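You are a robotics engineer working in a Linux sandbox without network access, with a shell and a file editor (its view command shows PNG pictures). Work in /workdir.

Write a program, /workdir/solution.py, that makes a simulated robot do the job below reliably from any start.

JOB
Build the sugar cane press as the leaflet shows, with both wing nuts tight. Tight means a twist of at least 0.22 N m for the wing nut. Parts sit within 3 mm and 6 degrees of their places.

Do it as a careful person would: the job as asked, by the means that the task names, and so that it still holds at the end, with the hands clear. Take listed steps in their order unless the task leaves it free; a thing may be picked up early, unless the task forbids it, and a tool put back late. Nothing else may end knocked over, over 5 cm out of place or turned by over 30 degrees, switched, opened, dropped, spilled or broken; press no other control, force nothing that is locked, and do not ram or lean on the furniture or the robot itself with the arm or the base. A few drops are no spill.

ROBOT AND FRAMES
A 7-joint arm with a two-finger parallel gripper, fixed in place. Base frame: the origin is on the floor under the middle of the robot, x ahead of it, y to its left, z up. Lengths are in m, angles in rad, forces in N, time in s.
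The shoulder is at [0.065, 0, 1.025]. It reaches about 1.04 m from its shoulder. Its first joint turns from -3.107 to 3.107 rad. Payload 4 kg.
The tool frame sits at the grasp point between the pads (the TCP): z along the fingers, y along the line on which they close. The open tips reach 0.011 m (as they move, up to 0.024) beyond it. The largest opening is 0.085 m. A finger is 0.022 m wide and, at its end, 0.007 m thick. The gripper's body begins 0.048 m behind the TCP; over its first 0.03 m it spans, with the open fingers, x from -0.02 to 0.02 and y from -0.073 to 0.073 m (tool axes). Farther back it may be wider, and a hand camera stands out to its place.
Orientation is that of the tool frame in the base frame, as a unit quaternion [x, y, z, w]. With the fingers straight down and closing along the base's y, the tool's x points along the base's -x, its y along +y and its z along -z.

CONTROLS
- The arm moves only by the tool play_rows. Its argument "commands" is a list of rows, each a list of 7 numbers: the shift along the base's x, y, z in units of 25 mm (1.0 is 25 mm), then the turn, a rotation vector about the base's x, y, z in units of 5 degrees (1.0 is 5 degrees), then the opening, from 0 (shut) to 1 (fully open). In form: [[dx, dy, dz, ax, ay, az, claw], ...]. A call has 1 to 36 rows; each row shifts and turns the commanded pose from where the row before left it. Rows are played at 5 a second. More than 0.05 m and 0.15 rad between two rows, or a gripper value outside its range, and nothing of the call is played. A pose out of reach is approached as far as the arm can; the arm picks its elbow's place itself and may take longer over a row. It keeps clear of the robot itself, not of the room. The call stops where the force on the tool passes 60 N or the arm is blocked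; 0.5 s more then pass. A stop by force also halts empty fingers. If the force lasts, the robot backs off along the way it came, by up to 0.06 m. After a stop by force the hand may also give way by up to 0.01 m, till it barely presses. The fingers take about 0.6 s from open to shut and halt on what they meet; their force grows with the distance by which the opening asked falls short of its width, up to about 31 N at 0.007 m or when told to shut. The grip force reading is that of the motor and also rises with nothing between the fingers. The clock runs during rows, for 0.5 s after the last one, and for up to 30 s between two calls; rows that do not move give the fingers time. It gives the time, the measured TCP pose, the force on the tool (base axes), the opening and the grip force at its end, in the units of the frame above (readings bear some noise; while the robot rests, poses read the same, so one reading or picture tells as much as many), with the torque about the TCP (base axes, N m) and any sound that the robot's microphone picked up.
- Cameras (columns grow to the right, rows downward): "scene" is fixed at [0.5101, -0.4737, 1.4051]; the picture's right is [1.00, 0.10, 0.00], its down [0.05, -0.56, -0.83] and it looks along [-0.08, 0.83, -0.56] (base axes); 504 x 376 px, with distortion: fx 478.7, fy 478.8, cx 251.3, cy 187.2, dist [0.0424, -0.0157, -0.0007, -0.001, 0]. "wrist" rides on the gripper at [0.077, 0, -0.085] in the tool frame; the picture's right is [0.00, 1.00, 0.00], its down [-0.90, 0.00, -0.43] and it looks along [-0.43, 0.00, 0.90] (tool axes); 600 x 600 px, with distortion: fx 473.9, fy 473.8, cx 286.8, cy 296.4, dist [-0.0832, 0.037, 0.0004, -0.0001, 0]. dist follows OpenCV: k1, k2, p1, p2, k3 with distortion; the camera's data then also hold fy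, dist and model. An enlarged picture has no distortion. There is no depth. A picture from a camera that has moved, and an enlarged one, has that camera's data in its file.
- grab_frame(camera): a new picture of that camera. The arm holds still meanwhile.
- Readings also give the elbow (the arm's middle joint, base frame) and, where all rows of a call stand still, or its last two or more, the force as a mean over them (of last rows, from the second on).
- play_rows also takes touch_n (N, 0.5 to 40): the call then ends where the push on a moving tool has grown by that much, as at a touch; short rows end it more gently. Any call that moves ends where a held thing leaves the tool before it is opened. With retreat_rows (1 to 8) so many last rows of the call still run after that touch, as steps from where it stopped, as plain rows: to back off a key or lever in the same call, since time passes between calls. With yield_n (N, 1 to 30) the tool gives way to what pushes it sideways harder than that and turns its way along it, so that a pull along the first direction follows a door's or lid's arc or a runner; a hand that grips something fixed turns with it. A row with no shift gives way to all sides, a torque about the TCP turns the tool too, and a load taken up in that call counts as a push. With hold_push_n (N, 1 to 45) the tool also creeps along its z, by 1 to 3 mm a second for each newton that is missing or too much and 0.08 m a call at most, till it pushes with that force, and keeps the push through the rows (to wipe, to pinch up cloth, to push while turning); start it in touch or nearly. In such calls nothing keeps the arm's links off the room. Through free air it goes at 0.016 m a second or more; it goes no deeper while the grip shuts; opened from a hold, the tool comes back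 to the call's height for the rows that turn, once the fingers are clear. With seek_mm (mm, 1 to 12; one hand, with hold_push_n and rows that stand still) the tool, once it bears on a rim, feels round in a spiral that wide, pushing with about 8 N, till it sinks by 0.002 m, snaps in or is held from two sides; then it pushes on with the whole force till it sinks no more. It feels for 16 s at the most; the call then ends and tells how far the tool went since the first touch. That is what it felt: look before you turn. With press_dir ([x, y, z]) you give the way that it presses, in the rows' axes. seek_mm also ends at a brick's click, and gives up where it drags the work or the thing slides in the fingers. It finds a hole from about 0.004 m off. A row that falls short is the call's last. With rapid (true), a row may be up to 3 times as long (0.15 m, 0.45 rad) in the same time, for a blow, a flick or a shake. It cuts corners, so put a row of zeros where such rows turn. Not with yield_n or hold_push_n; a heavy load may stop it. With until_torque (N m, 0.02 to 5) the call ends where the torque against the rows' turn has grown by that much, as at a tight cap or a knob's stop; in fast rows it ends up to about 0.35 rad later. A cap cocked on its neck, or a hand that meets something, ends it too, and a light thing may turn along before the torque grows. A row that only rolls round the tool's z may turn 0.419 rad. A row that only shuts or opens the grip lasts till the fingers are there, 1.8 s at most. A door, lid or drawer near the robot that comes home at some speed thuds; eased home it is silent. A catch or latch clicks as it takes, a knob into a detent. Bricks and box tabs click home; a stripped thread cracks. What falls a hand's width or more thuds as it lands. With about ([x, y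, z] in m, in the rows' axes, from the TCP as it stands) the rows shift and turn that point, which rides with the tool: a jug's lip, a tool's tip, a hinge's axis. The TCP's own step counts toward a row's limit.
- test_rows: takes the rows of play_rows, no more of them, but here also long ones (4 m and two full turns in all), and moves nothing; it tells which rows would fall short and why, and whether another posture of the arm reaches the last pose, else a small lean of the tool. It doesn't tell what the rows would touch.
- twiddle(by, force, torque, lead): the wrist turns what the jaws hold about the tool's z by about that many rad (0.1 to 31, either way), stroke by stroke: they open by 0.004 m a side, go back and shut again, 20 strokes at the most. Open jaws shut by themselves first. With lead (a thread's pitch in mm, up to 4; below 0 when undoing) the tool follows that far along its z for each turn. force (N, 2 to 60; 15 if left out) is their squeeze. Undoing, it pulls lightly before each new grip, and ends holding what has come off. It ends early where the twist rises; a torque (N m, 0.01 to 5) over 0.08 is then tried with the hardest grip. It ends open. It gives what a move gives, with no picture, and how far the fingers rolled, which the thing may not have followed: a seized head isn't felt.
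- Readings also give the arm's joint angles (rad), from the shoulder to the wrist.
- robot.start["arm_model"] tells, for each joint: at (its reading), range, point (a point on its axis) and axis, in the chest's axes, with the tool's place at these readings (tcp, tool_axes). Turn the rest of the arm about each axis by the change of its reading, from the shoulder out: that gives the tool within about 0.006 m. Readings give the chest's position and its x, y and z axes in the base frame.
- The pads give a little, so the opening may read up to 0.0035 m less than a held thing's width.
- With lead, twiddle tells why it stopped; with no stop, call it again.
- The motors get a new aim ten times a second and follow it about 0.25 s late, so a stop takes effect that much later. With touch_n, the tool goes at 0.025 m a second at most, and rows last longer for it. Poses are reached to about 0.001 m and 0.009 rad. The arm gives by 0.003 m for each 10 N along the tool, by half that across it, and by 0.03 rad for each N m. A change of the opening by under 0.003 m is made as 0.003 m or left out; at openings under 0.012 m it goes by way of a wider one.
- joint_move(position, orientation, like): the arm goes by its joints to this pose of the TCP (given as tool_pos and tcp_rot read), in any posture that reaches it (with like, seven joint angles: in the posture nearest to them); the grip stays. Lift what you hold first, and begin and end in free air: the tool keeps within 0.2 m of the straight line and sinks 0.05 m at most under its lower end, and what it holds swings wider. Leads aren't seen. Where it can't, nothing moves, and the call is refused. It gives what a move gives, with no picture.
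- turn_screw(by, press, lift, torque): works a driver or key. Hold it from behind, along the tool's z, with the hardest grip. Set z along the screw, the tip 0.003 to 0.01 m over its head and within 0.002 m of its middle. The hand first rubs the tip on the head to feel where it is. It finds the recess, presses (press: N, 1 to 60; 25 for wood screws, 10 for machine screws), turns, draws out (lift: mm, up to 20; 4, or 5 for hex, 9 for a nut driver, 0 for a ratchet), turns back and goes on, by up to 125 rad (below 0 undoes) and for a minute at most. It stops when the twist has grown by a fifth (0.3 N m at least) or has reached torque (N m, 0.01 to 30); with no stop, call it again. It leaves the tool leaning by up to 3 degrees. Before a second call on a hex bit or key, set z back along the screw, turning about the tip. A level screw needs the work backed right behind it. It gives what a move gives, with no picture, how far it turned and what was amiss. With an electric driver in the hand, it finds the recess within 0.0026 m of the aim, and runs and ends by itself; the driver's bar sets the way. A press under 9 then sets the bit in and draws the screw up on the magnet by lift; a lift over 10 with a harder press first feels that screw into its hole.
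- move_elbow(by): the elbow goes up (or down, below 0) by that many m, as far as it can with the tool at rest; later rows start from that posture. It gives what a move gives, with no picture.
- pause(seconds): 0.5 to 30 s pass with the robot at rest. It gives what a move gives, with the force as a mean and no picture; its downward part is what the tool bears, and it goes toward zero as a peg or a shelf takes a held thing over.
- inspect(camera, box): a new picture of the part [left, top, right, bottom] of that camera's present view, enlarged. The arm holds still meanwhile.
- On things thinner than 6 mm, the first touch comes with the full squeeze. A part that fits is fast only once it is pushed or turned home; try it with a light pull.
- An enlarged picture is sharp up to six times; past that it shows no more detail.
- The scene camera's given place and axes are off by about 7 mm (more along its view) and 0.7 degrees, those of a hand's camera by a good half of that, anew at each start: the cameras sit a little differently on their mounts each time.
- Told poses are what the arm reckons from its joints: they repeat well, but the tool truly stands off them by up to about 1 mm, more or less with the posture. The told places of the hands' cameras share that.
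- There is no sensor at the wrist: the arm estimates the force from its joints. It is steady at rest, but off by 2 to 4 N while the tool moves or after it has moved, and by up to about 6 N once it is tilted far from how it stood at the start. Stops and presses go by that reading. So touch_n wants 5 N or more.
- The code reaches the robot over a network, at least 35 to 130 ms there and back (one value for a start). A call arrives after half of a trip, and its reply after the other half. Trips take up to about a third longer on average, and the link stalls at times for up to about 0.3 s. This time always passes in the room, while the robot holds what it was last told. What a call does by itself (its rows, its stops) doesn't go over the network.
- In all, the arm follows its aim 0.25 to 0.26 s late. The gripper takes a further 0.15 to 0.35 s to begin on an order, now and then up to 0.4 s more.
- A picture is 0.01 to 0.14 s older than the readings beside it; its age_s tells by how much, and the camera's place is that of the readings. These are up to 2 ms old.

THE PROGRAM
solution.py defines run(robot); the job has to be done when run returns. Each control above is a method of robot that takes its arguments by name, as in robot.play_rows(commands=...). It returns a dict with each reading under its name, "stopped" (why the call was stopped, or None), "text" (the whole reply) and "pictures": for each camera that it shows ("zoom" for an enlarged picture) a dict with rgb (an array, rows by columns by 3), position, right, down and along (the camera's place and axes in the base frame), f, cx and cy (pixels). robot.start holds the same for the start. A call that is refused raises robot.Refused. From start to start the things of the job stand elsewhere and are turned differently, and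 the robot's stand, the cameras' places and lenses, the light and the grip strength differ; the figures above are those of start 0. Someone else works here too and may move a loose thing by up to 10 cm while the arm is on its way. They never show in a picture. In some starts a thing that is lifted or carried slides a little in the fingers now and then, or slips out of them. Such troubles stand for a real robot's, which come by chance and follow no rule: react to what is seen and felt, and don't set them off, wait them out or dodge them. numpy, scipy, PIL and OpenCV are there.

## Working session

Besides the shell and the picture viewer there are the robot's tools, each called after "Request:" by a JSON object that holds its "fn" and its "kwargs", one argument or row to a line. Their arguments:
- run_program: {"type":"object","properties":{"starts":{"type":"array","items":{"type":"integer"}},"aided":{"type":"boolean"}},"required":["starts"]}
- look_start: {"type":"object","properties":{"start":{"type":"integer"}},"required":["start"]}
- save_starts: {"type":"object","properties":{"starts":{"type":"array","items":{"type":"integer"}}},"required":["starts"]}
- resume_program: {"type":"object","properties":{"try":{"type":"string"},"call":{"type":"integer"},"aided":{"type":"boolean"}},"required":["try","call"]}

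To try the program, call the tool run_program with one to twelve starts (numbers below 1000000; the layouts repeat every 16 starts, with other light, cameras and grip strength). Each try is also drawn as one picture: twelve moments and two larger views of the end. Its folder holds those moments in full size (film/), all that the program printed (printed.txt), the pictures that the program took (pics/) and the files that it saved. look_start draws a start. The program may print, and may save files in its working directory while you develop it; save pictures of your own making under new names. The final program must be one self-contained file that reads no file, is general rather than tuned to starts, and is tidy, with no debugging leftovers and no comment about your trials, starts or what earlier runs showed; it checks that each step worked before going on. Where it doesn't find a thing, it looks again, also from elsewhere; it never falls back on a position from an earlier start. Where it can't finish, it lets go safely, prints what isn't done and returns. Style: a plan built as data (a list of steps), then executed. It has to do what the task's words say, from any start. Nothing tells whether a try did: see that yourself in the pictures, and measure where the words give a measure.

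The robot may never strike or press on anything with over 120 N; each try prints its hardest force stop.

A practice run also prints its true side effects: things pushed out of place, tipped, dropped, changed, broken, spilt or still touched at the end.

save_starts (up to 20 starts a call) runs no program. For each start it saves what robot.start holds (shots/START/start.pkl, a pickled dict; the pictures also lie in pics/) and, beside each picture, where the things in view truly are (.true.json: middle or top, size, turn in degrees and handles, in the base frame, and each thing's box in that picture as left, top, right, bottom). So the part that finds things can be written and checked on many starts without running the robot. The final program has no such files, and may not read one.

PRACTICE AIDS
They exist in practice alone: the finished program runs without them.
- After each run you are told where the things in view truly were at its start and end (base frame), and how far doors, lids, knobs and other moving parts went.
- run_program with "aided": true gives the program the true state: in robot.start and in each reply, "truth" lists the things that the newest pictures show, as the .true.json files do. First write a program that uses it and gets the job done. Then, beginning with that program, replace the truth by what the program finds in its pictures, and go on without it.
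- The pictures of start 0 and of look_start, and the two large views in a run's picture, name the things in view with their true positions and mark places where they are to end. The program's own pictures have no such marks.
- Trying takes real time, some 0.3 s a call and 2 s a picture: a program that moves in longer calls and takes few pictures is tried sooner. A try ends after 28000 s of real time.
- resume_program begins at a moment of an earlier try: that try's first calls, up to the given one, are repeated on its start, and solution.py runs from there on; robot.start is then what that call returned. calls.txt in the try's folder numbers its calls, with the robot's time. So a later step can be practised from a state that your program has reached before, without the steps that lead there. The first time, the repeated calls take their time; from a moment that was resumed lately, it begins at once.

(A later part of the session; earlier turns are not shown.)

Request:
{"fn": "run_program", "kwargs": {
  "starts": [37,38,39,40,41,42,43,44,45,46,47,35]
}}

```text
start 37: the program ran to its end; ended at 1401 s after 1063 calls; force stops 0; side effects: none; picture: runs/041_start37/film.png
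truly, at the start (base frame, m): red press base middle [0.585, 0.12, 0.817], turned -90.0 degrees; brass bush middle [0.494, 0.573, 0.753], turned -171.0 degrees; brass bush middle [0.594, 0.598, 0.75], turned -16.0 degrees; fluted roller middle [0.426, 0.464, 0.816], turned 54.0 degrees; iron gear middle [0.373, 0.036, 0.755], turned 17.0 degrees; brass bush middle [0.689, 0.528, 0.762], turned -116.0 degrees; brass bush middle [0.594, 0.462, 0.762], turned 71.0 degrees; fluted roller middle [0.54, 0.43, 0.773], turned 1.0 degrees; iron gear middle [0.427, -0.046, 0.758], turned -97.0 degrees; brass bush middle [0.709, 0.464, 0.762], turned -64.0 degrees; brass bush middle [0.669, 0.298, 0.762], turned 124.0 degrees; fluted roller middle [0.655, 0.376, 0.816], turned -109.0 degrees; iron gear middle [0.583, -0.171, 0.758], turned 169.0 degrees; red top plate middle [0.665, -0.15, 0.766], turned -90.0 degrees; turning bar middle [0.435, 0.12, 0.787], turned -90.0 degrees; wing nut middle [0.437, -0.249, 0.76], turned -80.0 degrees
truly, at the end (base frame, m): red press base middle [0.585, 0.12, 0.817], turned -90.0 degrees; fluted roller middle [0.579, 0.151, 0.84], turned 12.0 degrees; iron gear middle [0.581, 0.088, 0.882], turned 12.0 degrees; fluted roller middle [0.58, 0.088, 0.84], turned 12.0 degrees; iron gear middle [0.612, 0.12, 0.882], turned 3.0 degrees; iron gear middle [0.579, 0.151, 0.882], turned -169.0 degrees; red top plate middle [0.596, 0.12, 0.862], turned -90.0 degrees; turning bar middle [0.612, 0.12, 0.923], turned -90.0 degrees; wing nut middle [0.595, 0.028, 0.879], turned -116.0 degrees; wing nut middle [0.595, 0.212, 0.879], turned 67.0 degrees; green work board middle [0.55, 0.12, 0.756], turned -90.0 degrees; bar rest middle [0.439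, 0.12, 0.762], turned -90.0 degrees; cane press leaflet middle [0.876, 0.383, 0.873], turned -92.0 degrees
e 0.63 shift [ 0.4 -0.2 -0. ] turn [ 0. -0. -0.]
[1255s c948]    sight_built roller 0.48 shift [-0.  -0.1  0. ] turn [ 0.  -0.  -3.9]
[1260s c951]    guarded9 free left [-0.5  0.5 -1. ] F [0.5 1.1 0.3]
[1266s c955]    guarded9 free left [ 0.5 -0.   3. ] F [-2.3  2.8  0.2]
[1270s c959]    placed gear 0.80 fill 0.84 shown 0.88
[1270s c959]    in place: [0.8 1.1 0. ] yaw 0.4 lean [ 0.1 -0. ]
[1270s c959] == fit the turning bar
[1277s c966]   study bar score 0.64 moved 0.5 tilt 0 [  -0.3 -115.5    1.7] yaw 179.9 lean [-0.1  0.2]
[1277s c966]   plan w18.0 play 6.0 lean 0 up None 0.1s
[1280s c968]    pick bar 0.73 shift [-0.6  0.2  0. ] turn [-0.4 -0.5  0.1]
[1285s c971]    guarded8 free left [-2.2  1.1 -1.8] F [0.1 0.9 0.7]
To fit the turning bar: the fingers met something beside the bar.
[1285s c971] !! recover
[1295s c979]    in place: None
[1312s c992] survey {'bar': 1}
[1326s c1002]   study bar score 0.65 moved 1.2 tilt 0 [  -0.2 -115.7    0.5] yaw 179.9 lean [-0.2  0.1]
[1326s c1002]   plan w18.0 play 6.0 lean 0 up None 0.0s
[1330s c1004]    pick bar 0.73 shift [-0.4 -0.2  0. ] turn [-0.5 -0.6  0.1]
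[1333s c1007]    guarded8 free left [-0.5 -0.8  0.1] F [1.  1.4 0.9]
[1336s c1010]    call play_rows stop: stopped in row 3: the held thing left the tool; the commanded pose is now the measured one F [ 1.4  0.8 -0.5] gap 0.0 q3 -0.03 
To fit the turning bar: the bar is not in the fingers.
[1336s c1010] !! recover
[1343s c1016]    in place: None
[1348s c1021]   scan +bar[0, -116, 36]t0m0.59
[1363s c1029] survey {'bar': 1}
[1376s c1040]   study bar score 0.64 moved 1.1 tilt 0 [  -0.5 -115.9    0.6] yaw 179.7 lean [-0.   0.1]
[1376s c1040]   plan w18.0 play 6.0 lean 0 up None 0.2s
[1379s c1042]    pick bar 0.73 shift [-0.7 -0.1  0. ] turn [-0.5 -0.5  0. ]
[1382s c1044]    guarded8 free left [-0.   0.2  0.3] F [ 0.7  0.6 -0.1]
[1385s c1048]    load 0.36/0.37 gap 18.0 shift [-0.1 -0.2  0. ] turn [ 0.1 -0.4 -0.2]
[1388s c1050]    load 0.32/0.22 gap 18.0 shift [-0.  -0.3 -0.1] turn [-0.1 -0.4 -0.1]
[1388s c1051]    track_base base 0.51 shift [ 0.  -0.1 -0. ] turn [ 0. -0.  0.]
[1388s c1052]    sight_built gear 0.75 shift [-0.3  0.2 -0. ] turn [0. 0. 3.]
[1392s c1054]    guarded9 free left [ 0.3  0.6 -0.7] F [ 0.6  0.2 -2. ]
[1396s c1058]    guarded9 free left [0.5 0.3 2.5] F [0.9 1.1 0.3]
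[1400s c1062]    placed bar 0.74 fill 0.73 shown 0.58
[1400s c1062]    in place: [-0.8  1.1  0. ] yaw -179.9 lean [0.1 0.3]
The press is built.
[1401s c1063] END pics 381 real 1934s

start 38: the program ran to its end; ended at 1336 s after 1006 calls; force stops 0; side effects: none; picture: runs/041_start38/film.png
truly, at the start (base frame, m): red press base middle [0.486, -0.034, 0.817], turned -89.0 degrees; brass bush middle [0.285, 0.183, 0.762], turned -143.0 degrees; brass bush middle [0.294, 0.237, 0.762], turned 82.0 degrees; fluted roller middle [0.485, 0.255, 0.816], turned 171.0 degrees; iron gear middle [0.377, -0.225, 0.758], turned -142.0 degrees; brass bush middle [0.398, 0.346, 0.762], turned 57.0 degrees; brass bush middle [0.488, 0.353, 0.762], turned -4.0 degrees; fluted roller middle [0.567, 0.389, 0.816], turned -23.0 degrees; iron gear middle [0.277, -0.257, 0.756], turned -135.0 degrees; brass bush middle [0.542, 0.3, 0.762], turned 156.0 degrees; brass bush middle [0.613, 0.246, 0.762], turned -46.0 degrees; fluted roller middle [0.562, 0.151, 0.816], turned 128.0 degrees; iron gear middle [0.43, -0.406, 0.758], turned -104.0 degrees; red top plate middle [0.568, -0.303, 0.766], turned -89.0 degrees; turning bar middle [0.336, -0.036, 0.787], turned -89.0 degrees; wing nut middle [0.597, -0.045, 0.76], turned -144.0 degrees
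truly, at the end (base frame, m): red press base middle [0.486, -0.034, 0.817], turned -89.0 degrees; fluted roller middle [0.481, -0.003, 0.84], turned 104.0 degrees; iron gear middle [0.511, -0.034, 0.882], turned -89.0 degrees; fluted roller middle [0.481, -0.066, 0.84], turned -79.0 degrees; iron gear middle [0.481, -0.066, 0.882], turned 102.0 degrees; iron gear middle [0.481, -0.003, 0.882], turned -79.0 degrees; red top plate middle [0.496, -0.034, 0.862], turned -90.0 degrees; turning bar middle [0.512, -0.033, 0.923], turned -89.0 degrees; wing nut middle [0.497, -0.126, 0.879], turned 75.0 degrees; wing nut middle [0.495, 0.058, 0.879], turned -106.0 degrees; green work board middle [0.451, -0.034, 0.756], turned -89.0 degrees; bar rest middle [0.34, -0.036, 0.762], turned -89.0 degrees; cane press leaflet middle [0.774, 0.219, 0.873], turned -94.0 degrees
ore 0.72 moved 1.1 tilt 24 [ 220.6 -174.9   -2. ] yaw 41.4 lean [24.3  0.1]
[1221s c921]   plan w48.1 play 6.0 lean 24 up None 0.3s
[1226s c923]    pick gear 0.70 shift [0.7 0.4 0. ] turn [ 0.1 -0.4  0. ]
[1229s c925]    guarded8 free left [ 0.   0.4 -0.4] F [1.8 1.2 0.8]
[1232s c929]    load 0.66/0.66 gap 47.9 shift [ 0.1  0.4 -0.5] turn [-0.1 -0.1  0.1]
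[1242s c932]    load 0.70/0.69 gap 47.9 shift [1.3 0.1 0.1] turn [-0.  -0.2 -0.2]
[1242s c933]    track_base base 0.54 shift [ 0.1 -0.3 -0. ] turn [ 0.   0.  -0.2]
[1242s c934]    sight_built roller 0.40 shift [ 0.4 -0.1  0. ] turn [ 0.  -0.  -5.1]
[1246s c936]    guarded9 free left [-0.4  0.2  0. ] F [ 1.4  1.  -0.3]
[1252s c940]    guarded9 free left [0.  0.4 2.2] F [0.5 1.5 2.9]
[1255s c944]    placed gear 0.80 fill 0.82 shown 0.86
[1255s c944]    in place: [0.8 0.9 0. ] yaw -90.2 lean [-0.1  0.1]
[1255s c944] == fit the turning bar
[1261s c950]   study bar score 0.63 moved 0.5 tilt 0 [  -0.3 -114.7    0.6] yaw 179.9 lean [-0.3 -0.1]
[1261s c950]   plan w18.0 play 6.0 lean 0 up None 0.0s
[1264s c952]    pick bar 0.68 shift [0.1 0.5 0. ] turn [ 0.  -0.3  0.1]
[1267s c954]    guarded8 free left [-0.5 -0.5 -0.2] F [0.4 2.2 1.5]
[1269s c956]    call play_rows stop: stopped in row 3: the held thing left the tool; the commanded pose is now the measured one F [-0.5  0.9 -1.6] gap 0.0 q3 -0.19 
To fit the turning bar: the bar is not in the fingers.
[1269s c956] !! recover
[1278s c963]    in place: None
[1285s c967]   scan +bar[0, -115, 36]t0m0.62
[1301s c977] survey {'bar': 1}
[1310s c983]   study bar score 0.58 moved 0.5 tilt 0 [  -0.6 -114.8    0.8] yaw 179.8 lean [-0.1  0.2]
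[1310s c983]   plan w18.0 play 6.0 lean 0 up None 0.1s
[1313s c985]    pick bar 0.71 shift [-0.4 -0.5  0. ] turn [ 0.9 -0.5 -0. ]
[1316s c987]    guarded8 free left [ 0.2 -0.4  0.6] F [0.5 1.8 1.6]
[1319s c991]    load 0.35/0.37 gap 18.0 shift [-0.  -0.3  0.2] turn [0.1 0.4 0. ]
[1322s c993]    load 0.24/0.23 gap 18.0 shift [-0.   0.1 -0.1] turn [ 0.   0.9 -0. ]
[1322s c994]    track_base base 0.51 shift [-0.3  0.7 -0. ] turn [-0.  -0.   0.1]
[1322s c995]    sight_built gear 0.62 shift [-0.3 -0.3 -0. ] turn [-0.   0.  -0.2]
[1327s c997]    guarded9 free left [ 0.4 -0.4 -0.3] F [ 0.9 -0.5 -0.2]
[1331s c1001]    guarded9 free left [0.8 0.4 2.4] F [0.  1.5 1.1]
[1335s c1005]    placed bar 0.65 fill 0.78 shown 0.61
[1335s c1005]    in place: [0.2 0.4 0. ] yaw -179.3 lean [-0.3  0.6]
The press is built.
[1336s c1006] END pics 394 real 1875s

start 39: the program ran to its end; ended at 1808 s after 1602 calls; force stops 0; side effects: none; picture: runs/041_start39/film.png
truly, at the start (base frame, m): red press base middle [0.535, 0.12, 0.817], turned -90.0 degrees; brass bush middle [0.553, 0.524, 0.762], turned 120.0 degrees; brass bush middle [0.364, 0.459, 0.762], turned -37.0 degrees; fluted roller middle [0.412, 0.376, 0.816], turned 139.0 degrees; iron gear middle [0.655, 0.165, 0.758], turned 167.0 degrees; brass bush middle [0.495, 0.456, 0.762], turned -122.0 degrees; brass bush middle [0.32, 0.387, 0.753], turned -105.0 degrees; fluted roller middle [0.458, 0.26, 0.773], turned -55.0 degrees; iron gear middle [0.503, -0.277, 0.758], turned -156.0 degrees; brass bush middle [0.617, 0.332, 0.762], turned -50.0 degrees; brass bush middle [0.641, 0.397, 0.762], turned 64.0 degrees; fluted roller middle [0.65, 0.474, 0.816], turned 30.0 degrees; iron gear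 middle [0.418, -0.221, 0.758], turned 119.0 degrees; red top plate middle [0.615, -0.15, 0.766], turned -90.0 degrees; turning bar middle [0.385, 0.12, 0.787], turned -90.0 degrees; wing nut middle [0.322, 0.089, 0.75], turned 23.0 degrees
truly, at the end (base frame, m): red press base middle [0.535, 0.12, 0.817], turned -90.0 degrees; fluted roller middle [0.529, 0.09, 0.84], turned 11.0 degrees; iron gear middle [0.561, 0.121, 0.882], turned 180.0 degrees; fluted roller middle [0.529, 0.151, 0.84], turned 101.0 degrees; iron gear middle [0.529, 0.09, 0.882], turned 11.0 degrees; iron gear middle [0.529, 0.151, 0.882], turned 104.0 degrees; red top plate middle [0.545, 0.12, 0.862], turned -90.0 degrees; turning bar middle [0.561, 0.121, 0.923], turned -90.0 degrees; wing nut middle [0.545, 0.212, 0.879], turned 73.0 degrees; wing nut middle [0.545, 0.028, 0.879], turned 76.0 degrees; green work board middle [0.5, 0.12, 0.756], turned -90.0 degrees; bar rest middle [0.389, 0.12, 0.762], turned -90.0 degrees

[1710s c1517]    guarded9 free left [ 0.6  0.  -0.2] F [-1.4  1.3 -1. ]
[1716s c1521]    guarded9 free left [ 0.4 -0.4  4.3] F [-0.7  1.1 -2. ]
[1720s c1525]    placed gear 0.75 fill 0.86 shown 0.86
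[1720s c1525]    in place: [ 1.7 -0.4  0. ] yaw -179.9 lean [-0.  -0.1]
[1720s c1525] == fit the right gear
[1733s c1547]   study gear score 0.71 moved 3.7 tilt 0 [397.    2.6   0. ] yaw -156.4 lean [-0.  0.]
[1733s c1547]   plan w48.1 play 6.0 lean 0 up None 0.2s
[1736s c1549]    pick gear 0.69 shift [0.  0.6 0. ] turn [ 0.4 -0.1  0. ]
[1739s c1551]    guarded8 free left [ 0.3 -0.6  0.7] F [-2.1  0.5  0.7]
[1743s c1555]    load 0.63/0.63 gap 48.0 shift [ 0.8  0.7 -0.5] turn [ 0.1 -0.   0. ]
[1750s c1556]    SHORT [-1.6  1.7 -0.3] [-0.3  0.6 -0.8  1.5  0.4  1.3  0.6]
[1750s c1557]    load 0.55/0.55 gap 48.0 shift [ 0.3 -0.7 -0.4] turn [0.  0.2 0.2]
[1750s c1558]    track_base base 0.60 shift [ 0.  -0.2 -0. ] turn [-0.   0.  -0.1]
[1750s c1559]    sight_built roller 0.43 shift [0.7 0.  0. ] turn [ 0.   0.  -0.5]
[1755s c1561]    guarded9 free left [ 0.3 -0.2  0.3] F [-1.1 -0.5 -0.9]
[1760s c1565]    guarded9 free left [-0.6  0.2  3.4] F [-0.1 -0.2 -1.1]
[1764s c1569]    placed gear 0.80 fill 0.82 shown 0.85
[1764s c1569]    in place: [-1.3  0.2  0. ] yaw 0.5 lean [0.1 0.2]
[1764s c1569] == fit the turning bar
[1774s c1579]   study bar score 0.62 moved 1.3 tilt 0 [  -0.6 -115.2    2. ] yaw 179.9 lean [-0.3  0.3]
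[1774s c1579]   plan w18.0 play 6.0 lean 0 up None 0.0s
[1779s c1581]    pick bar 0.68 shift [-0.2  0.5 -0. ] turn [-0.8 -0.5 -0. ]
[1782s c1583]    guarded8 free left [0.2 0.1 0.1] F [ 0.3 -0.4 -1.4]
[1785s c1587]    load 0.28/0.36 gap 18.0 shift [0.3 1.  0.2] turn [ 2.9 -3.1 -0.1]
[1789s c1589]    load 0.30/0.34 gap 18.0 shift [ 0.5 -0.2  0. ] turn [ 0.6 -4.7 -0.3]
[1789s c1590]    track_base base 0.53 shift [ 0.4 -0.1 -0. ] turn [ 0.  -0.   0.2]
[1789s c1591]    sight_built gear 0.72 shift [-0.7  0.6  0. ] turn [ 0.  0. -1.]
[1794s c1593]    guarded9 free left [ 0.2  0.5 13.9] F [ 0.  -0.4  0.1]
[1798s c1594]    call play_rows stop: stopped in row 3: it sank and bears again, or is held from two sides; the commanded pose i F [ 0.3  0.6 -1.6] gap 18.0 q3 -0.13 
[1798s c1594]    SEEK [ -0.6  -2.3 -15.8]
[1802s c1597]    guarded9 free left [-0.   0.3  5.9] F [ 0.8 -0.5 -3.1]
[1806s c1601]    placed bar 0.72 fill 0.94 shown 0.67
[1806s c1601]    in place: [-1.5 -0.1  0. ] yaw 179.4 lean [ 0.3 -0.1]
The press is built.
[1808s c1602] END pics 832 real 2575s

start 40: the program ran to its end; ended at 1344 s after 1003 calls; force stops 0; side effects: none; picture: runs/041_start40/film.png
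truly, at the start (base frame, m): red press base middle [0.539, 0.082, 0.817], turned -81.0 degrees; brass bush middle [0.343, 0.544, 0.75], turned -105.0 degrees; brass bush middle [0.285, 0.438, 0.762], turned -24.0 degrees; fluted roller middle [0.271, 0.299, 0.804], turned 0.0 degrees; iron gear middle [0.376, -0.306, 0.758], turned 136.0 degrees; brass bush middle [0.397, 0.475, 0.762], turned -139.0 degrees; brass bush middle [0.463, 0.476, 0.762], turned 17.0 degrees; fluted roller middle [0.493, 0.357, 0.816], turned -77.0 degrees; iron gear middle [0.441, -0.095, 0.758], turned -9.0 degrees; brass bush middle [0.582, 0.265, 0.762], turned -38.0 degrees; brass bush middle [0.537, 0.424, 0.762], turned 0.0 degrees; fluted roller middle [0.581, 0.337, 0.816], turned 138.0 degrees; iron gear middle [0.314, -0.208, 0.758], turned -90.0 degrees; red top plate middle [0.565, -0.2, 0.766], turned -90.0 degrees; turning bar middle [0.335, 0.07, 0.787], turned -90.0 degrees; wing nut middle [0.294, -0.127, 0.76], turned -106.0 degrees
truly, at the end (base frame, m): red press base middle [0.539, 0.082, 0.817], turned -81.0 degrees; fluted roller middle [0.539, 0.05, 0.84], turned -68.0 degrees; iron gear middle [0.538, 0.049, 0.882], turned -69.0 degrees; fluted roller middle [0.529, 0.113, 0.84], turned -68.0 degrees; iron gear middle [0.564, 0.086, 0.882], turned 8.0 degrees; iron gear middle [0.529, 0.113, 0.882], turned -69.0 degrees; red top plate middle [0.549, 0.084, 0.862], turned -81.0 degrees; turning bar middle [0.564, 0.086, 0.923], turned -81.0 degrees; wing nut middle [0.564, -0.007, 0.879], turned -105.0 degrees; wing nut middle [0.534, 0.175, 0.879], turned -105.0 degrees; green work board middle [0.45, 0.07, 0.756], turned -90.0 degrees; bar rest middle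 [0.339, 0.07, 0.762], turned -90.0 degrees; cane press leaflet middle [0.813, 0.299, 0.873], turned -82.0 degrees
8s c929]    load 0.50/0.50 gap 48.0 shift [ 0.6  0.9 -0.4] turn [ 0.  -0.1  0.1]
[1253s c931]    load 0.62/0.62 gap 48.0 shift [-0.1  0.1 -0. ] turn [-0.1  0.2  0. ]
[1253s c932]    track_base base 0.57 shift [-0.1 -0.5 -0. ] turn [0. 0. 0.]
[1253s c933]    sight_built roller 0.33 shift [-0.2  0.2 -0. ] turn [0.  0.  4.3]
[1257s c935]    guarded9 free left [ 0.5 -0.3  0.1] F [-1.4 -0.1 -1.9]
[1263s c939]    guarded9 free left [ 0.3 -0.   2.5] F [-0.2  1.6 -0.1]
[1266s c943]    placed gear 0.74 fill 0.83 shown 0.87
[1266s c943]    in place: [ 0.  1. -0.] yaw 89.9 lean [ 0.1 -0.1]
[1266s c943] == fit the right gear
[1275s c950]   study gear score 0.69 moved 1.2 tilt 0 [375.5 -73.8   0.1] yaw -133.9 lean [0.1 0.3]
[1275s c950]   plan w48.1 play 6.0 lean 0 up None 0.2s
[1277s c952]    pick gear 0.71 shift [0.  0.1 0. ] turn [0.2 0.  0. ]
[1280s c954]    guarded8 free left [-0.  -0.4  0.2] F [0.1 0.7 0.8]
[1284s c958]    load 0.61/0.61 gap 48.0 shift [ 0.5  0.9 -0.4] turn [-0.3  0.1  0.1]
[1290s c960]    load 0.68/0.69 gap 48.0 shift [-0.1 -0.7 -0.7] turn [-0.2  0.  -0.1]
[1290s c961]    track_base base 0.51 shift [ 0.1  0.4 -0. ] turn [ 0.   0.  -0.2]
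[1290s c962]    sight_built roller 0.40 shift [0.1 0.7 0. ] turn [-0.  -0.  -0.9]
[1295s c964]    guarded9 free left [ 0.3  0.3 -0.6] F [ 0.9  0.4 -0.5]
[1300s c968]    guarded9 free left [0.2 0.1 2.8] F [ 0.1 -0.6  1.6]
[1304s c972]    placed gear 0.82 fill 0.82 shown 0.87
[1304s c972]    in place: [ 0.5 -0.5  0. ] yaw 0.3 lean [-0.2 -0.1]
[1304s c972] == fit the turning bar
[1317s c980]   study bar score 0.66 moved 0.9 tilt 0 [  -0.6 -114.6    1.2] yaw 179.9 lean [-0.2 -0.3]
[1317s c980]   plan w18.0 play 6.0 lean 0 up None 0.1s
[1320s c982]    pick bar 0.63 shift [0.2 0.8 0. ] turn [0.5 0.1 0.1]
[1323s c984]    guarded8 free left [-0.1  0.5 -0.4] F [ 0.2  0.9 -0.8]
[1327s c988]    load 0.31/0.22 gap 17.9 shift [ 0.  -0.4  0. ] turn [-0.2 -0.5 -0.1]
[1330s c990]    load 0.30/0.30 gap 17.9 shift [-0.   0.6  0.3] turn [ 0.  -0.4 -0. ]
[1330s c991]    track_base base 0.52 shift [ 1. -0. -0.] turn [ 0.  -0.   0.2]
[1330s c992]    sight_built gear 0.72 shift [-1.2  1.3 -0. ] turn [-0.   0.  -1.4]
[1335s c994]    guarded9 free left [ 0.4 -0.2 -0.8] F [-0.5  0.4 -3.4]
[1339s c998]    guarded9 free left [-0.1 -0.2  3.1] F [-1.3  1.   0.2]
[1342s c1002]    placed bar 0.71 fill 0.70 shown 0.59
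[1342s c1002]    in place: [-1.7 -1.2  0. ] yaw 179.9 lean [ 0.  -0.2]
The press is built.
[1344s c1003] END pics 388 real 1838s

start 41: the program ran to its end; ended at 1642 s after 1437 calls; force stops 0; side effects: none; picture: runs/041_start41/film.png
truly, at the start (base frame, m): red press base middle [0.329, 0.428, 0.817], turned -45.0 degrees; brass bush middle [-0.073, 0.547, 0.762], turned 110.0 degrees; brass bush middle [-0.033, 0.65, 0.762], turned 92.0 degrees; fluted roller middle [0.215, 0.5, 0.8], turned -143.0 degrees; iron gear middle [0.484, 0.142, 0.758], turned 138.0 degrees; brass bush middle [0.137, 0.781, 0.762], turned -108.0 degrees; brass bush middle [0.014, 0.747, 0.753], turned -76.0 degrees; fluted roller middle [0.034, 0.443, 0.816], turned -164.0 degrees; iron gear middle [0.468, 0.293, 0.758], turned 43.0 degrees; brass bush middle [0.203, 0.711, 0.762], turned -101.0 degrees; brass bush middle [0.096, 0.696, 0.762], turned -45.0 degrees; fluted roller middle [0.257, 0.686, 0.773], turned -35.0 degrees; iron gear middle [0.616, 0.118, 0.758], turned 48.0 degrees; red top plate middle [0.576, 0.293, 0.766], turned -45.0 degrees; turning bar middle [0.223, 0.322, 0.787], turned -45.0 degrees; wing nut middle [0.508, 0.048, 0.76], turned -37.0 degrees
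truly, at the end (base frame, m): red press base middle [0.329, 0.428, 0.817], turned -45.0 degrees; brass bush middle [-0.073, 0.547, 0.762], turned 110.0 degrees; brass bush middle [-0.033, 0.65, 0.762], turned 92.0 degrees; fluted roller middle [0.213, 0.5, 0.798], turned -145.0 degrees; iron gear middle [0.484, 0.142, 0.758], turned 138.0 degrees; brass bush middle [0.347, 0.402, 0.784], turned -122.0 degrees; brass bush middle [0.014, 0.747, 0.753], turned -76.0 degrees; fluted roller middle [0.01, 0.52, 0.816], turned -161.0 degrees; iron gear middle [0.468, 0.293, 0.758], turned 43.0 degrees; brass bush middle [0.347, 0.446, 0.784], turned -144.0 degrees; brass bush middle [0.303, 0.446, 0.784], turned -60.0 degrees; fluted roller middle [0.257, 0.686, 0.773], turned -35.0 degrees; iron gear middle [0.616, 0.118, 0.758], turned 48.0 degrees; turning bar middle [0.223, 0.321, 0.787], turned -45.0 degrees; wing nut middle [0.372, 0.125, 0.76], turned 37.0 degrees; bar rest middle [0.226, 0.325, 0.762], turned -45.0 degrees
c1365]    load 0.33/0.35 gap 9.1 shift [ 0.2  0.  -0.2] turn [-0.4 -0.2 -0.4]
[1565s c1367]    guarded6 free left [0.5 1.  5.5] F [-0.7  0.4 -2.2]
[1568s c1370]   put [-290. -125.    0.] yaw 65.0 lean [-0.  0.]
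[1573s c1376]   study roller score 0.52 moved 1.2 tilt 0 [-290.1 -123.7    0. ] yaw 64.7 lean [ 0.1 -0.2]
[1573s c1376]   plan w9.6 play 6.0 lean 8 up 0 1.2s
[1576s c1378]    pick roller 0.55 shift [-0.5  0.1  0. ] turn [ 0.4  0.3 -2.4]
[1579s c1380]    guarded8 free left [-0.4  0.4 -0.4] F [ 0.6  0.  -1.4]
[1583s c1384]    load 0.30/0.33 gap 9.1 shift [ 0.5 -0.6 -0.3] turn [-0.7 -0.  -0.4]
[1585s c1386]    load 0.31/0.33 gap 9.1 shift [-0.1 -0.  -0.6] turn [ 0.1 -0.  -0.2]
[1589s c1388]    guarded6 free left [-0.2  0.2  3.9] F [ 0.7  0.4 -3.2]
[1593s c1391]   put [-290. -125.    0.] yaw 65.0 lean [-0.  0.]
[1598s c1398]   study roller score 0.51 moved 0.5 tilt 0 [-289.3 -125.1    0. ] yaw 66.6 lean [ 0.1 -0.3]
[1598s c1398]   plan w9.6 play 6.0 lean 8 up 0 1.2s
[1602s c1400]    pick roller 0.52 shift [-0.8  0.4  0. ] turn [ 0.5  0.3 -2.7]
[1604s c1402]    guarded8 free left [-0.2  0.6 -0.2] F [0.9 0.1 0.7]
[1608s c1406]    load 0.29/0.33 gap 9.5 shift [ 1.6 -0.4 -2.3] turn [-0.2 -0.5 -1.8]
[1610s c1408]    load 0.32/0.33 gap 9.5 shift [-0.1 -0.3 -0.3] turn [-0.  -0.1 -0.3]
[1613s c1410]    guarded6 free left [0.4 0.3 5.3] F [-0.2  0.6 -2.8]
[1617s c1413]   put [-290. -125.    0.] yaw 65.0 lean [-0.  0.]
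[1623s c1421]   study roller score 0.52 moved 1.3 tilt 0 [-288.5 -124.7    0. ] yaw 65.3 lean [ 0.1 -0.2]
[1623s c1421]   plan w9.6 play 6.0 lean 8 up 0 1.2s
[1626s c1423]    pick roller 0.55 shift [-0.8  0.1  0. ] turn [ 0.6  0.3 -3.2]
[1628s c1425]    guarded8 free left [-0.1  0.6 -0.3] F [ 0.7  1.6 -1.2]
[1632s c1429]    load 0.25/0.32 gap 9.5 shift [ 1.6 -0.5 -1. ] turn [-0.1 -0.2 -1.3]
[1634s c1431]    load 0.30/0.32 gap 9.5 shift [-0.4 -0.2 -0.5] turn [-0.  -0.   0.4]
[1638s c1433]    guarded6 free left [-0.7  0.9  4.5] F [-0.5  1.6 -3.3]
[1641s c1436]   put [-290. -125.    0.] yaw 65.0 lean [-0.  0.]
To fit the back roller: the roller won't stand upright.
Not done: fit the back roller; fit the left roller; fit the right roller; fit the top plate; fit the upper back bush; fit the upper left bush; fit the upper right bush; put on the left wing nut; put on the right wing nut; tighten the left wing nut; tighten the right wing nut; fit the back gear; fit the left gear; fit the right gear; fit the turning bar.
[1642s c1437] END pics 518 real 2049s

start 42: the program ran to its end; ended at 1264 s after 987 calls; force stops 0; side effects: none; picture: runs/041_start42/film.png
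truly, at the start (base frame, m): red press base middle [0.585, 0.12, 0.817], turned -90.0 degrees; brass bush middle [0.382, 0.501, 0.762], turned -80.0 degrees; brass bush middle [0.662, 0.567, 0.753], turned 51.0 degrees; fluted roller middle [0.415, 0.439, 0.816], turned 60.0 degrees; iron gear middle [0.538, -0.079, 0.758], turned 48.0 degrees; brass bush middle [0.548, 0.482, 0.762], turned 101.0 degrees; brass bush middle [0.504, 0.546, 0.762], turned 173.0 degrees; fluted roller middle [0.433, 0.366, 0.816], turned -52.0 degrees; iron gear middle [0.376, -0.043, 0.757], turned 77.0 degrees; brass bush middle [0.627, 0.453, 0.762], turned -177.0 degrees; brass bush middle [0.664, 0.382, 0.762], turned -16.0 degrees; fluted roller middle [0.694, 0.487, 0.816], turned -117.0 degrees; iron gear middle [0.563, -0.317, 0.755], turned -43.0 degrees; red top plate middle [0.665, -0.15, 0.766], turned -90.0 degrees; turning bar middle [0.435, 0.12, 0.787], turned -90.0 degrees; wing nut middle [0.563, -0.161, 0.76], turned -152.0 degrees
truly, at the end (base frame, m): red press base middle [0.585, 0.12, 0.817], turned -90.0 degrees; fluted roller middle [0.58, 0.089, 0.84], turned 13.0 degrees; iron gear middle [0.611, 0.12, 0.882], turned 92.0 degrees; fluted roller middle [0.58, 0.15, 0.84], turned -78.0 degrees; iron gear middle [0.58, 0.15, 0.882], turned 100.0 degrees; iron gear middle [0.581, 0.088, 0.882], turned 102.0 degrees; red top plate middle [0.595, 0.119, 0.862], turned -90.0 degrees; turning bar middle [0.611, 0.12, 0.923], turned -89.0 degrees; wing nut middle [0.595, 0.212, 0.879], turned 67.0 degrees; wing nut middle [0.595, 0.028, 0.879], turned -112.0 degrees; green work board middle [0.55, 0.12, 0.756], turned -90.0 degrees; bar rest middle [0.439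, 0.12, 0.762], turned -90.0 degrees; cane press leaflet middle [0.874, 0.363, 0.873], turned -81.0 degrees
  load 0.56/0.57 gap 48.1 shift [ 0.6  0.8 -0.7] turn [-0.4 -0.   0.2]
[1175s c910]    load 0.53/0.53 gap 48.1 shift [-0.3 -0.   0.3] turn [ 0.1  0.3 -0.1]
[1175s c911]    track_base base 0.60 shift [ 0.1  0.3 -0. ] turn [ 0. -0.  0.]
[1175s c912]    sight_built roller 0.43 shift [-0.1 -0.3 -0. ] turn [-0.   0.  -3.3]
[1179s c914]    guarded9 free left [0.  0.2 0.2] F [-0.1  1.3  2. ]
[1185s c918]    guarded9 free left [-0.4 -0.5  2.3] F [0.  1.5 1.8]
[1188s c922]    placed gear 0.74 fill 0.85 shown 0.85
[1188s c922]    in place: [ 1.1  0.8 -0. ] yaw -179.8 lean [0.1 0. ]
[1188s c922] == fit the right gear
[1198s c931]   study gear score 0.65 moved 1.8 tilt 24 [436.1  13.1  -2.3] yaw 134.5 lean [ 0.1 23.5]
[1198s c931]   plan w48.1 play 6.0 lean 24 up None 0.4s
[1201s c933]    pick gear 0.74 shift [-0.3 -0.2  0. ] turn [ 0.1  0.  -0.1]
[1203s c935]    guarded8 free left [ 0.2 -0.7  0.7] F [-0.6 -0.5  3.3]
[1208s c939]    load 0.57/0.57 gap 48.1 shift [0.2 0.5 0.1] turn [0.1 0.1 0.2]
[1214s c941]    load 0.66/0.66 gap 48.1 shift [-0.5 -1.1 -0.3] turn [ 0.2  0.  -0. ]
[1214s c942]    track_base base 0.53 shift [-0.5 -0.6 -0. ] turn [-0.   0.  -0.1]
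[1214s c943]    sight_built roller 0.40 shift [0.4 0.3 0. ] turn [ 0.   0.  -7.1]
[1218s c945]    guarded9 free left [ 0.3 -0.4  0.5] F [-1.3  0.8  1.9]
[1224s c949]    guarded9 free left [0.9 0.1 2.9] F [-2.6  1.5  1.3]
[1227s c953]    placed gear 0.79 fill 0.84 shown 0.84
[1227s c953]    in place: [-0.1  2.4  0. ] yaw -89.4 lean [-0.1  0.1]
[1227s c953] == fit the turning bar
[1237s c963]   study bar score 0.65 moved 1.1 tilt 0 [   0.1 -115.     0.5] yaw 179.9 lean [-0.2 -0. ]
[1237s c963]   plan w18.0 play 6.0 lean 0 up None 0.0s
[1240s c965]    pick bar 0.60 shift [ 0.3 -0.5  0. ] turn [ 0.7 -0.3  0.2]
[1243s c967]    guarded8 free left [ 0.3 -0.2 -0.2] F [2.2 1.6 0.8]
[1246s c971]    load 0.44/0.40 gap 17.9 shift [ 0.  -0.6 -0. ] turn [-0.1 -0.3 -0.1]
[1249s c973]    load 0.36/0.36 gap 17.9 shift [ 0.1 -0.2 -0. ] turn [ 0.2 -0.3 -0.1]
[1249s c974]    track_base base 0.53 shift [ 1.1  0.5 -0. ] turn [ 0.  -0.   0.5]
[1249s c975]    sight_built gear 0.77 shift [-0.   0.3  0. ] turn [-0.   0.   1.8]
[1255s c978]    guarded9 free left [ 1.1  0.7 -1.9] F [ 0.  -0.8  0.2]
[1259s c982]    guarded9 free left [0.6 0.2 2.3] F [-0.2  0.8  1.4]
[1262s c986]    placed bar 0.67 fill 0.71 shown 0.68
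[1262s c986]    in place: [-1.   0.3  0. ] yaw -179.6 lean [-0.  0.]
The press is built.
[1264s c987] END pics 381 real 1905s

start 43: the program ran to its end; ended at 4188 s after 3283 calls; force stops 0; side effects: none; picture: runs/041_start43/film.png
truly, at the start (base frame, m): red press base middle [0.4, 0.361, 0.817], turned -44.0 degrees; brass bush middle [0.149, 0.696, 0.762], turned -171.0 degrees; brass bush middle [0.191, 0.534, 0.762], turned 78.0 degrees; fluted roller middle [0.068, 0.413, 0.816], turned -107.0 degrees; iron gear middle [0.606, 0.14, 0.758], turned -158.0 degrees; brass bush middle [0.136, 0.439, 0.762], turned 120.0 degrees; brass bush middle [0.143, 0.625, 0.762], turned 118.0 degrees; fluted roller middle [-0.111, 0.592, 0.761], turned 46.0 degrees; iron gear middle [0.51, 0.113, 0.758], turned -24.0 degrees; brass bush middle [0.29, 0.586, 0.762], turned 51.0 degrees; brass bush middle [0.23, 0.684, 0.762], turned 77.0 degrees; fluted roller middle [0.382, 0.55, 0.773], turned -71.0 degrees; iron gear middle [0.681, 0.02, 0.754], turned 72.0 degrees; red top plate middle [0.649, 0.23, 0.766], turned -44.0 degrees; turning bar middle [0.295, 0.254, 0.787], turned -44.0 degrees; wing nut middle [0.56, -0.017, 0.76], turned 96.0 degrees
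truly, at the end (base frame, m): red press base middle [0.4, 0.361, 0.817], turned -44.0 degrees; brass bush middle [0.149, 0.696, 0.762], turned -171.0 degrees; brass bush middle [0.374, 0.379, 0.784], turned 35.0 degrees; fluted roller middle [0.418, 0.378, 0.84], turned -134.0 degrees; iron gear middle [0.606, 0.14, 0.758], turned -158.0 degrees; brass bush middle [0.418, 0.337, 0.784], turned 93.0 degrees; brass bush middle [0.143, 0.625, 0.762], turned 118.0 degrees; fluted roller middle [-0.044, 0.529, 0.772], turned 95.0 degrees; iron gear middle [0.51, 0.113, 0.758], turned -24.0 degrees; brass bush middle [0.23, 0.684, 0.762], turned 77.0 degrees; fluted roller middle [0.374, 0.38, 0.84], turned 57.0 degrees; iron gear middle [0.682, 0.018, 0.754], turned 73.0 degrees; red top plate middle [0.649, 0.23, 0.766], turned -44.0 degrees; turning bar middle [0.295, 0.254, 0.787], turned -44.0 degrees; wing nut middle [0.561, -0.017, 0.76], turned 96.0 degrees; wing nut middle [0.376, 0.119, 0.76], turned -70.0 degrees
46s c2976]    pick roller 0.40 shift [4.9 2.4 0. ] turn [-0.3 -1.4  0.9]
To fit the right roller: the roller is not where it was seen.
[3846s c2976] !! recover
[3860s c2985]    in place: None
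[3878s c3012]   scan +nut[153, -155, 9]t88m0.33 +nut[153, -155, 9]t88m0.32 +nut[153, -155, 9]t87m0.32
[3903s c3047] survey {'bush': 3, 'plate': 1, 'bar': 1, 'gear': 3, 'nut': 61, 'roller': 1}
[3942s c3059]   study roller score 0.48 moved 1.8 tilt 90 [-393.  -107.2   20.4] yaw -44.6 lean [ 67.6 -59.1]
[3942s c3059]   plan w41.0 play 6.0 lean 45 up 0 2.8s
[3949s c3061]    pick roller 0.41 shift [4.7 0.5 0. ] turn [ 1.3 -1.   0.2]
To fit the right roller: the roller is not where it was seen.
[3949s c3061] !! recover
[3962s c3070]    placed roller 0.12 fill 0.58 shown 1.00
[3962s c3070]    in place: None
[3992s c3118] survey {'bush': 3, 'plate': 1, 'bar': 1, 'gear': 3, 'nut': 61, 'roller': 1}
[4023s c3135]   study roller score 0.46 moved 1.7 tilt 90 [-390.9 -107.6   20.6] yaw -46.4 lean [ 67.4 -60. ]
[4023s c3135]   plan w41.0 play 6.0 lean 45 up 0 2.0s
[4030s c3137]    pick roller 0.39 shift [4.9 2.4 0. ] turn [ 0.7 -1.   0.8]
To fit the right roller: the roller is not where it was seen.
[4030s c3137] !! recover
[4043s c3146]    in place: None
[4071s c3205] survey {'bush': 3, 'plate': 1, 'bar': 1, 'gear': 3, 'nut': 61, 'roller': 1}
[4106s c3218]   study roller score 0.45 moved 2.2 tilt 89 [-393.3 -107.5   20.2] yaw -44.2 lean [ 67.1 -58.8]
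[4106s c3218]   plan w41.0 play 6.0 lean 44 up 0 2.1s
[4112s c3220]    pick roller 0.45 shift [4.9 0.8 0. ] turn [ 1.2 -1.5  0.4]
To fit the right roller: the roller is not where it was seen.
[4112s c3220] !! recover
[4127s c3229]    placed roller 0.12 fill 0.60 shown 1.00
[4127s c3229]    in place: None
[4156s c3268] survey {'bush': 3, 'plate': 1, 'bar': 1, 'gear': 3, 'nut': 61, 'roller': 1}
[4180s c3280]   study roller score 0.45 moved 0.3 tilt 89 [-392.9 -107.5   20.3] yaw -44.5 lean [ 67.2 -58.9]
[4180s c3280]   plan w41.0 play 6.0 lean 44 up 0 2.1s
[4186s c3282]    pick roller 0.45 shift [4.7 0.7 0. ] turn [ 0.9 -1.3  0.3]
To fit the right roller: the roller is not where it was seen.
Not done: fit the right roller; fit the top plate; fit the upper back bush; fit the upper left bush; fit the upper right bush; put on the left wing nut; put on the right wing nut; tighten the left wing nut; tighten the right wing nut; fit the back gear; fit the left gear; fit the right gear; fit the turning bar.
[4188s c3283] END pics 2193 real 6470s

start 44: the program ran to its end; ended at 1478 s after 1685 calls; force stops 0; side effects: none; picture: runs/041_start44/film.png
truly, at the start (base frame, m): red press base middle [0.35, 0.437, 0.817], turned 154.0 degrees; brass bush middle [0.052, 0.653, 0.762], turned 177.0 degrees; brass bush middle [-0.039, 0.521, 0.762], turned -46.0 degrees; fluted roller middle [0.085, 0.366, 0.804], turned 7.0 degrees; iron gear middle [0.43, 0.245, 0.758], turned 153.0 degrees; brass bush middle [0.077, 0.53, 0.762], turned 54.0 degrees; brass bush middle [-0.006, 0.488, 0.762], turned 127.0 degrees; fluted roller middle [0.144, 0.638, 0.816], turned -72.0 degrees; iron gear middle [0.509, 0.219, 0.758], turned -45.0 degrees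; brass bush middle [0.124, 0.75, 0.762], turned -98.0 degrees; brass bush middle [0.236, 0.665, 0.762], turned -164.0 degrees; fluted roller middle [0.205, 0.587, 0.818], turned -45.0 degrees; iron gear middle [0.576, 0.09, 0.758], turned -107.0 degrees; red top plate middle [0.576, 0.293, 0.766], turned -45.0 degrees; turning bar middle [0.223, 0.322, 0.787], turned -45.0 degrees; wing nut middle [0.474, 0.31, 0.76], turned -71.0 degrees
truly, at the end (base frame, m): red press base middle [0.35, 0.437, 0.817], turned 154.0 degrees; brass bush middle [0.325, 0.457, 0.866], turned -88.0 degrees; fluted roller middle [0.325, 0.457, 0.84], turned -16.0 degrees; iron gear middle [0.43, 0.245, 0.758], turned 153.0 degrees; brass bush middle [0.339, 0.415, 0.866], turned 55.0 degrees; fluted roller middle [0.38, 0.429, 0.84], turned -103.0 degrees; iron gear middle [0.509, 0.219, 0.758], turned -45.0 degrees; brass bush middle [0.38, 0.43, 0.866], turned -134.0 degrees; fluted roller middle [0.339, 0.415, 0.84], turned -114.0 degrees; iron gear middle [0.576, 0.09, 0.758], turned -107.0 degrees; red top plate middle [0.346, 0.429, 0.862], turned 154.0 degrees; turning bar middle [0.223, 0.322, 0.787], turned -45.0 degrees; wing nut middle [0.475, 0.307, 0.76], turned -71.0 degrees; wing nut middle [0.428, 0.388, 0.886], turned -26.0 degrees; bar rest middle [0.226, 0.325, 0.762], turned -45.0 degrees; green work board middle [0.304, 0.403, 0.756], turned -45.0 degrees
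ar': 3, 'nut': 6}
[1164s c1403]   study nut score 0.49 moved 2.7 tilt 89 [193.3  63.4   8.4] yaw -45.3 lean [ 79.5 -38.8]
To put on the right wing nut: there is no way to take the nut.
[1164s c1403] !! recover
[1183s c1410]    placed nut 0.07 fill 0.15 shown 1.00
[1183s c1410]    in place: None
[1187s c1418]   scan +nut[364, -44, 15]t63m0.35
[1208s c1439]   scan -nut[364, -44, 15]t63m0.35
[1208s c1439] survey {'bar': 1, 'gear': 3, 'nut': 6}
To put on the right wing nut: what looked like a nut is none.
[1221s c1456] !! recover
[1229s c1463]    placed nut 0.06 fill 0.22 shown 1.00
[1229s c1463]    in place: None
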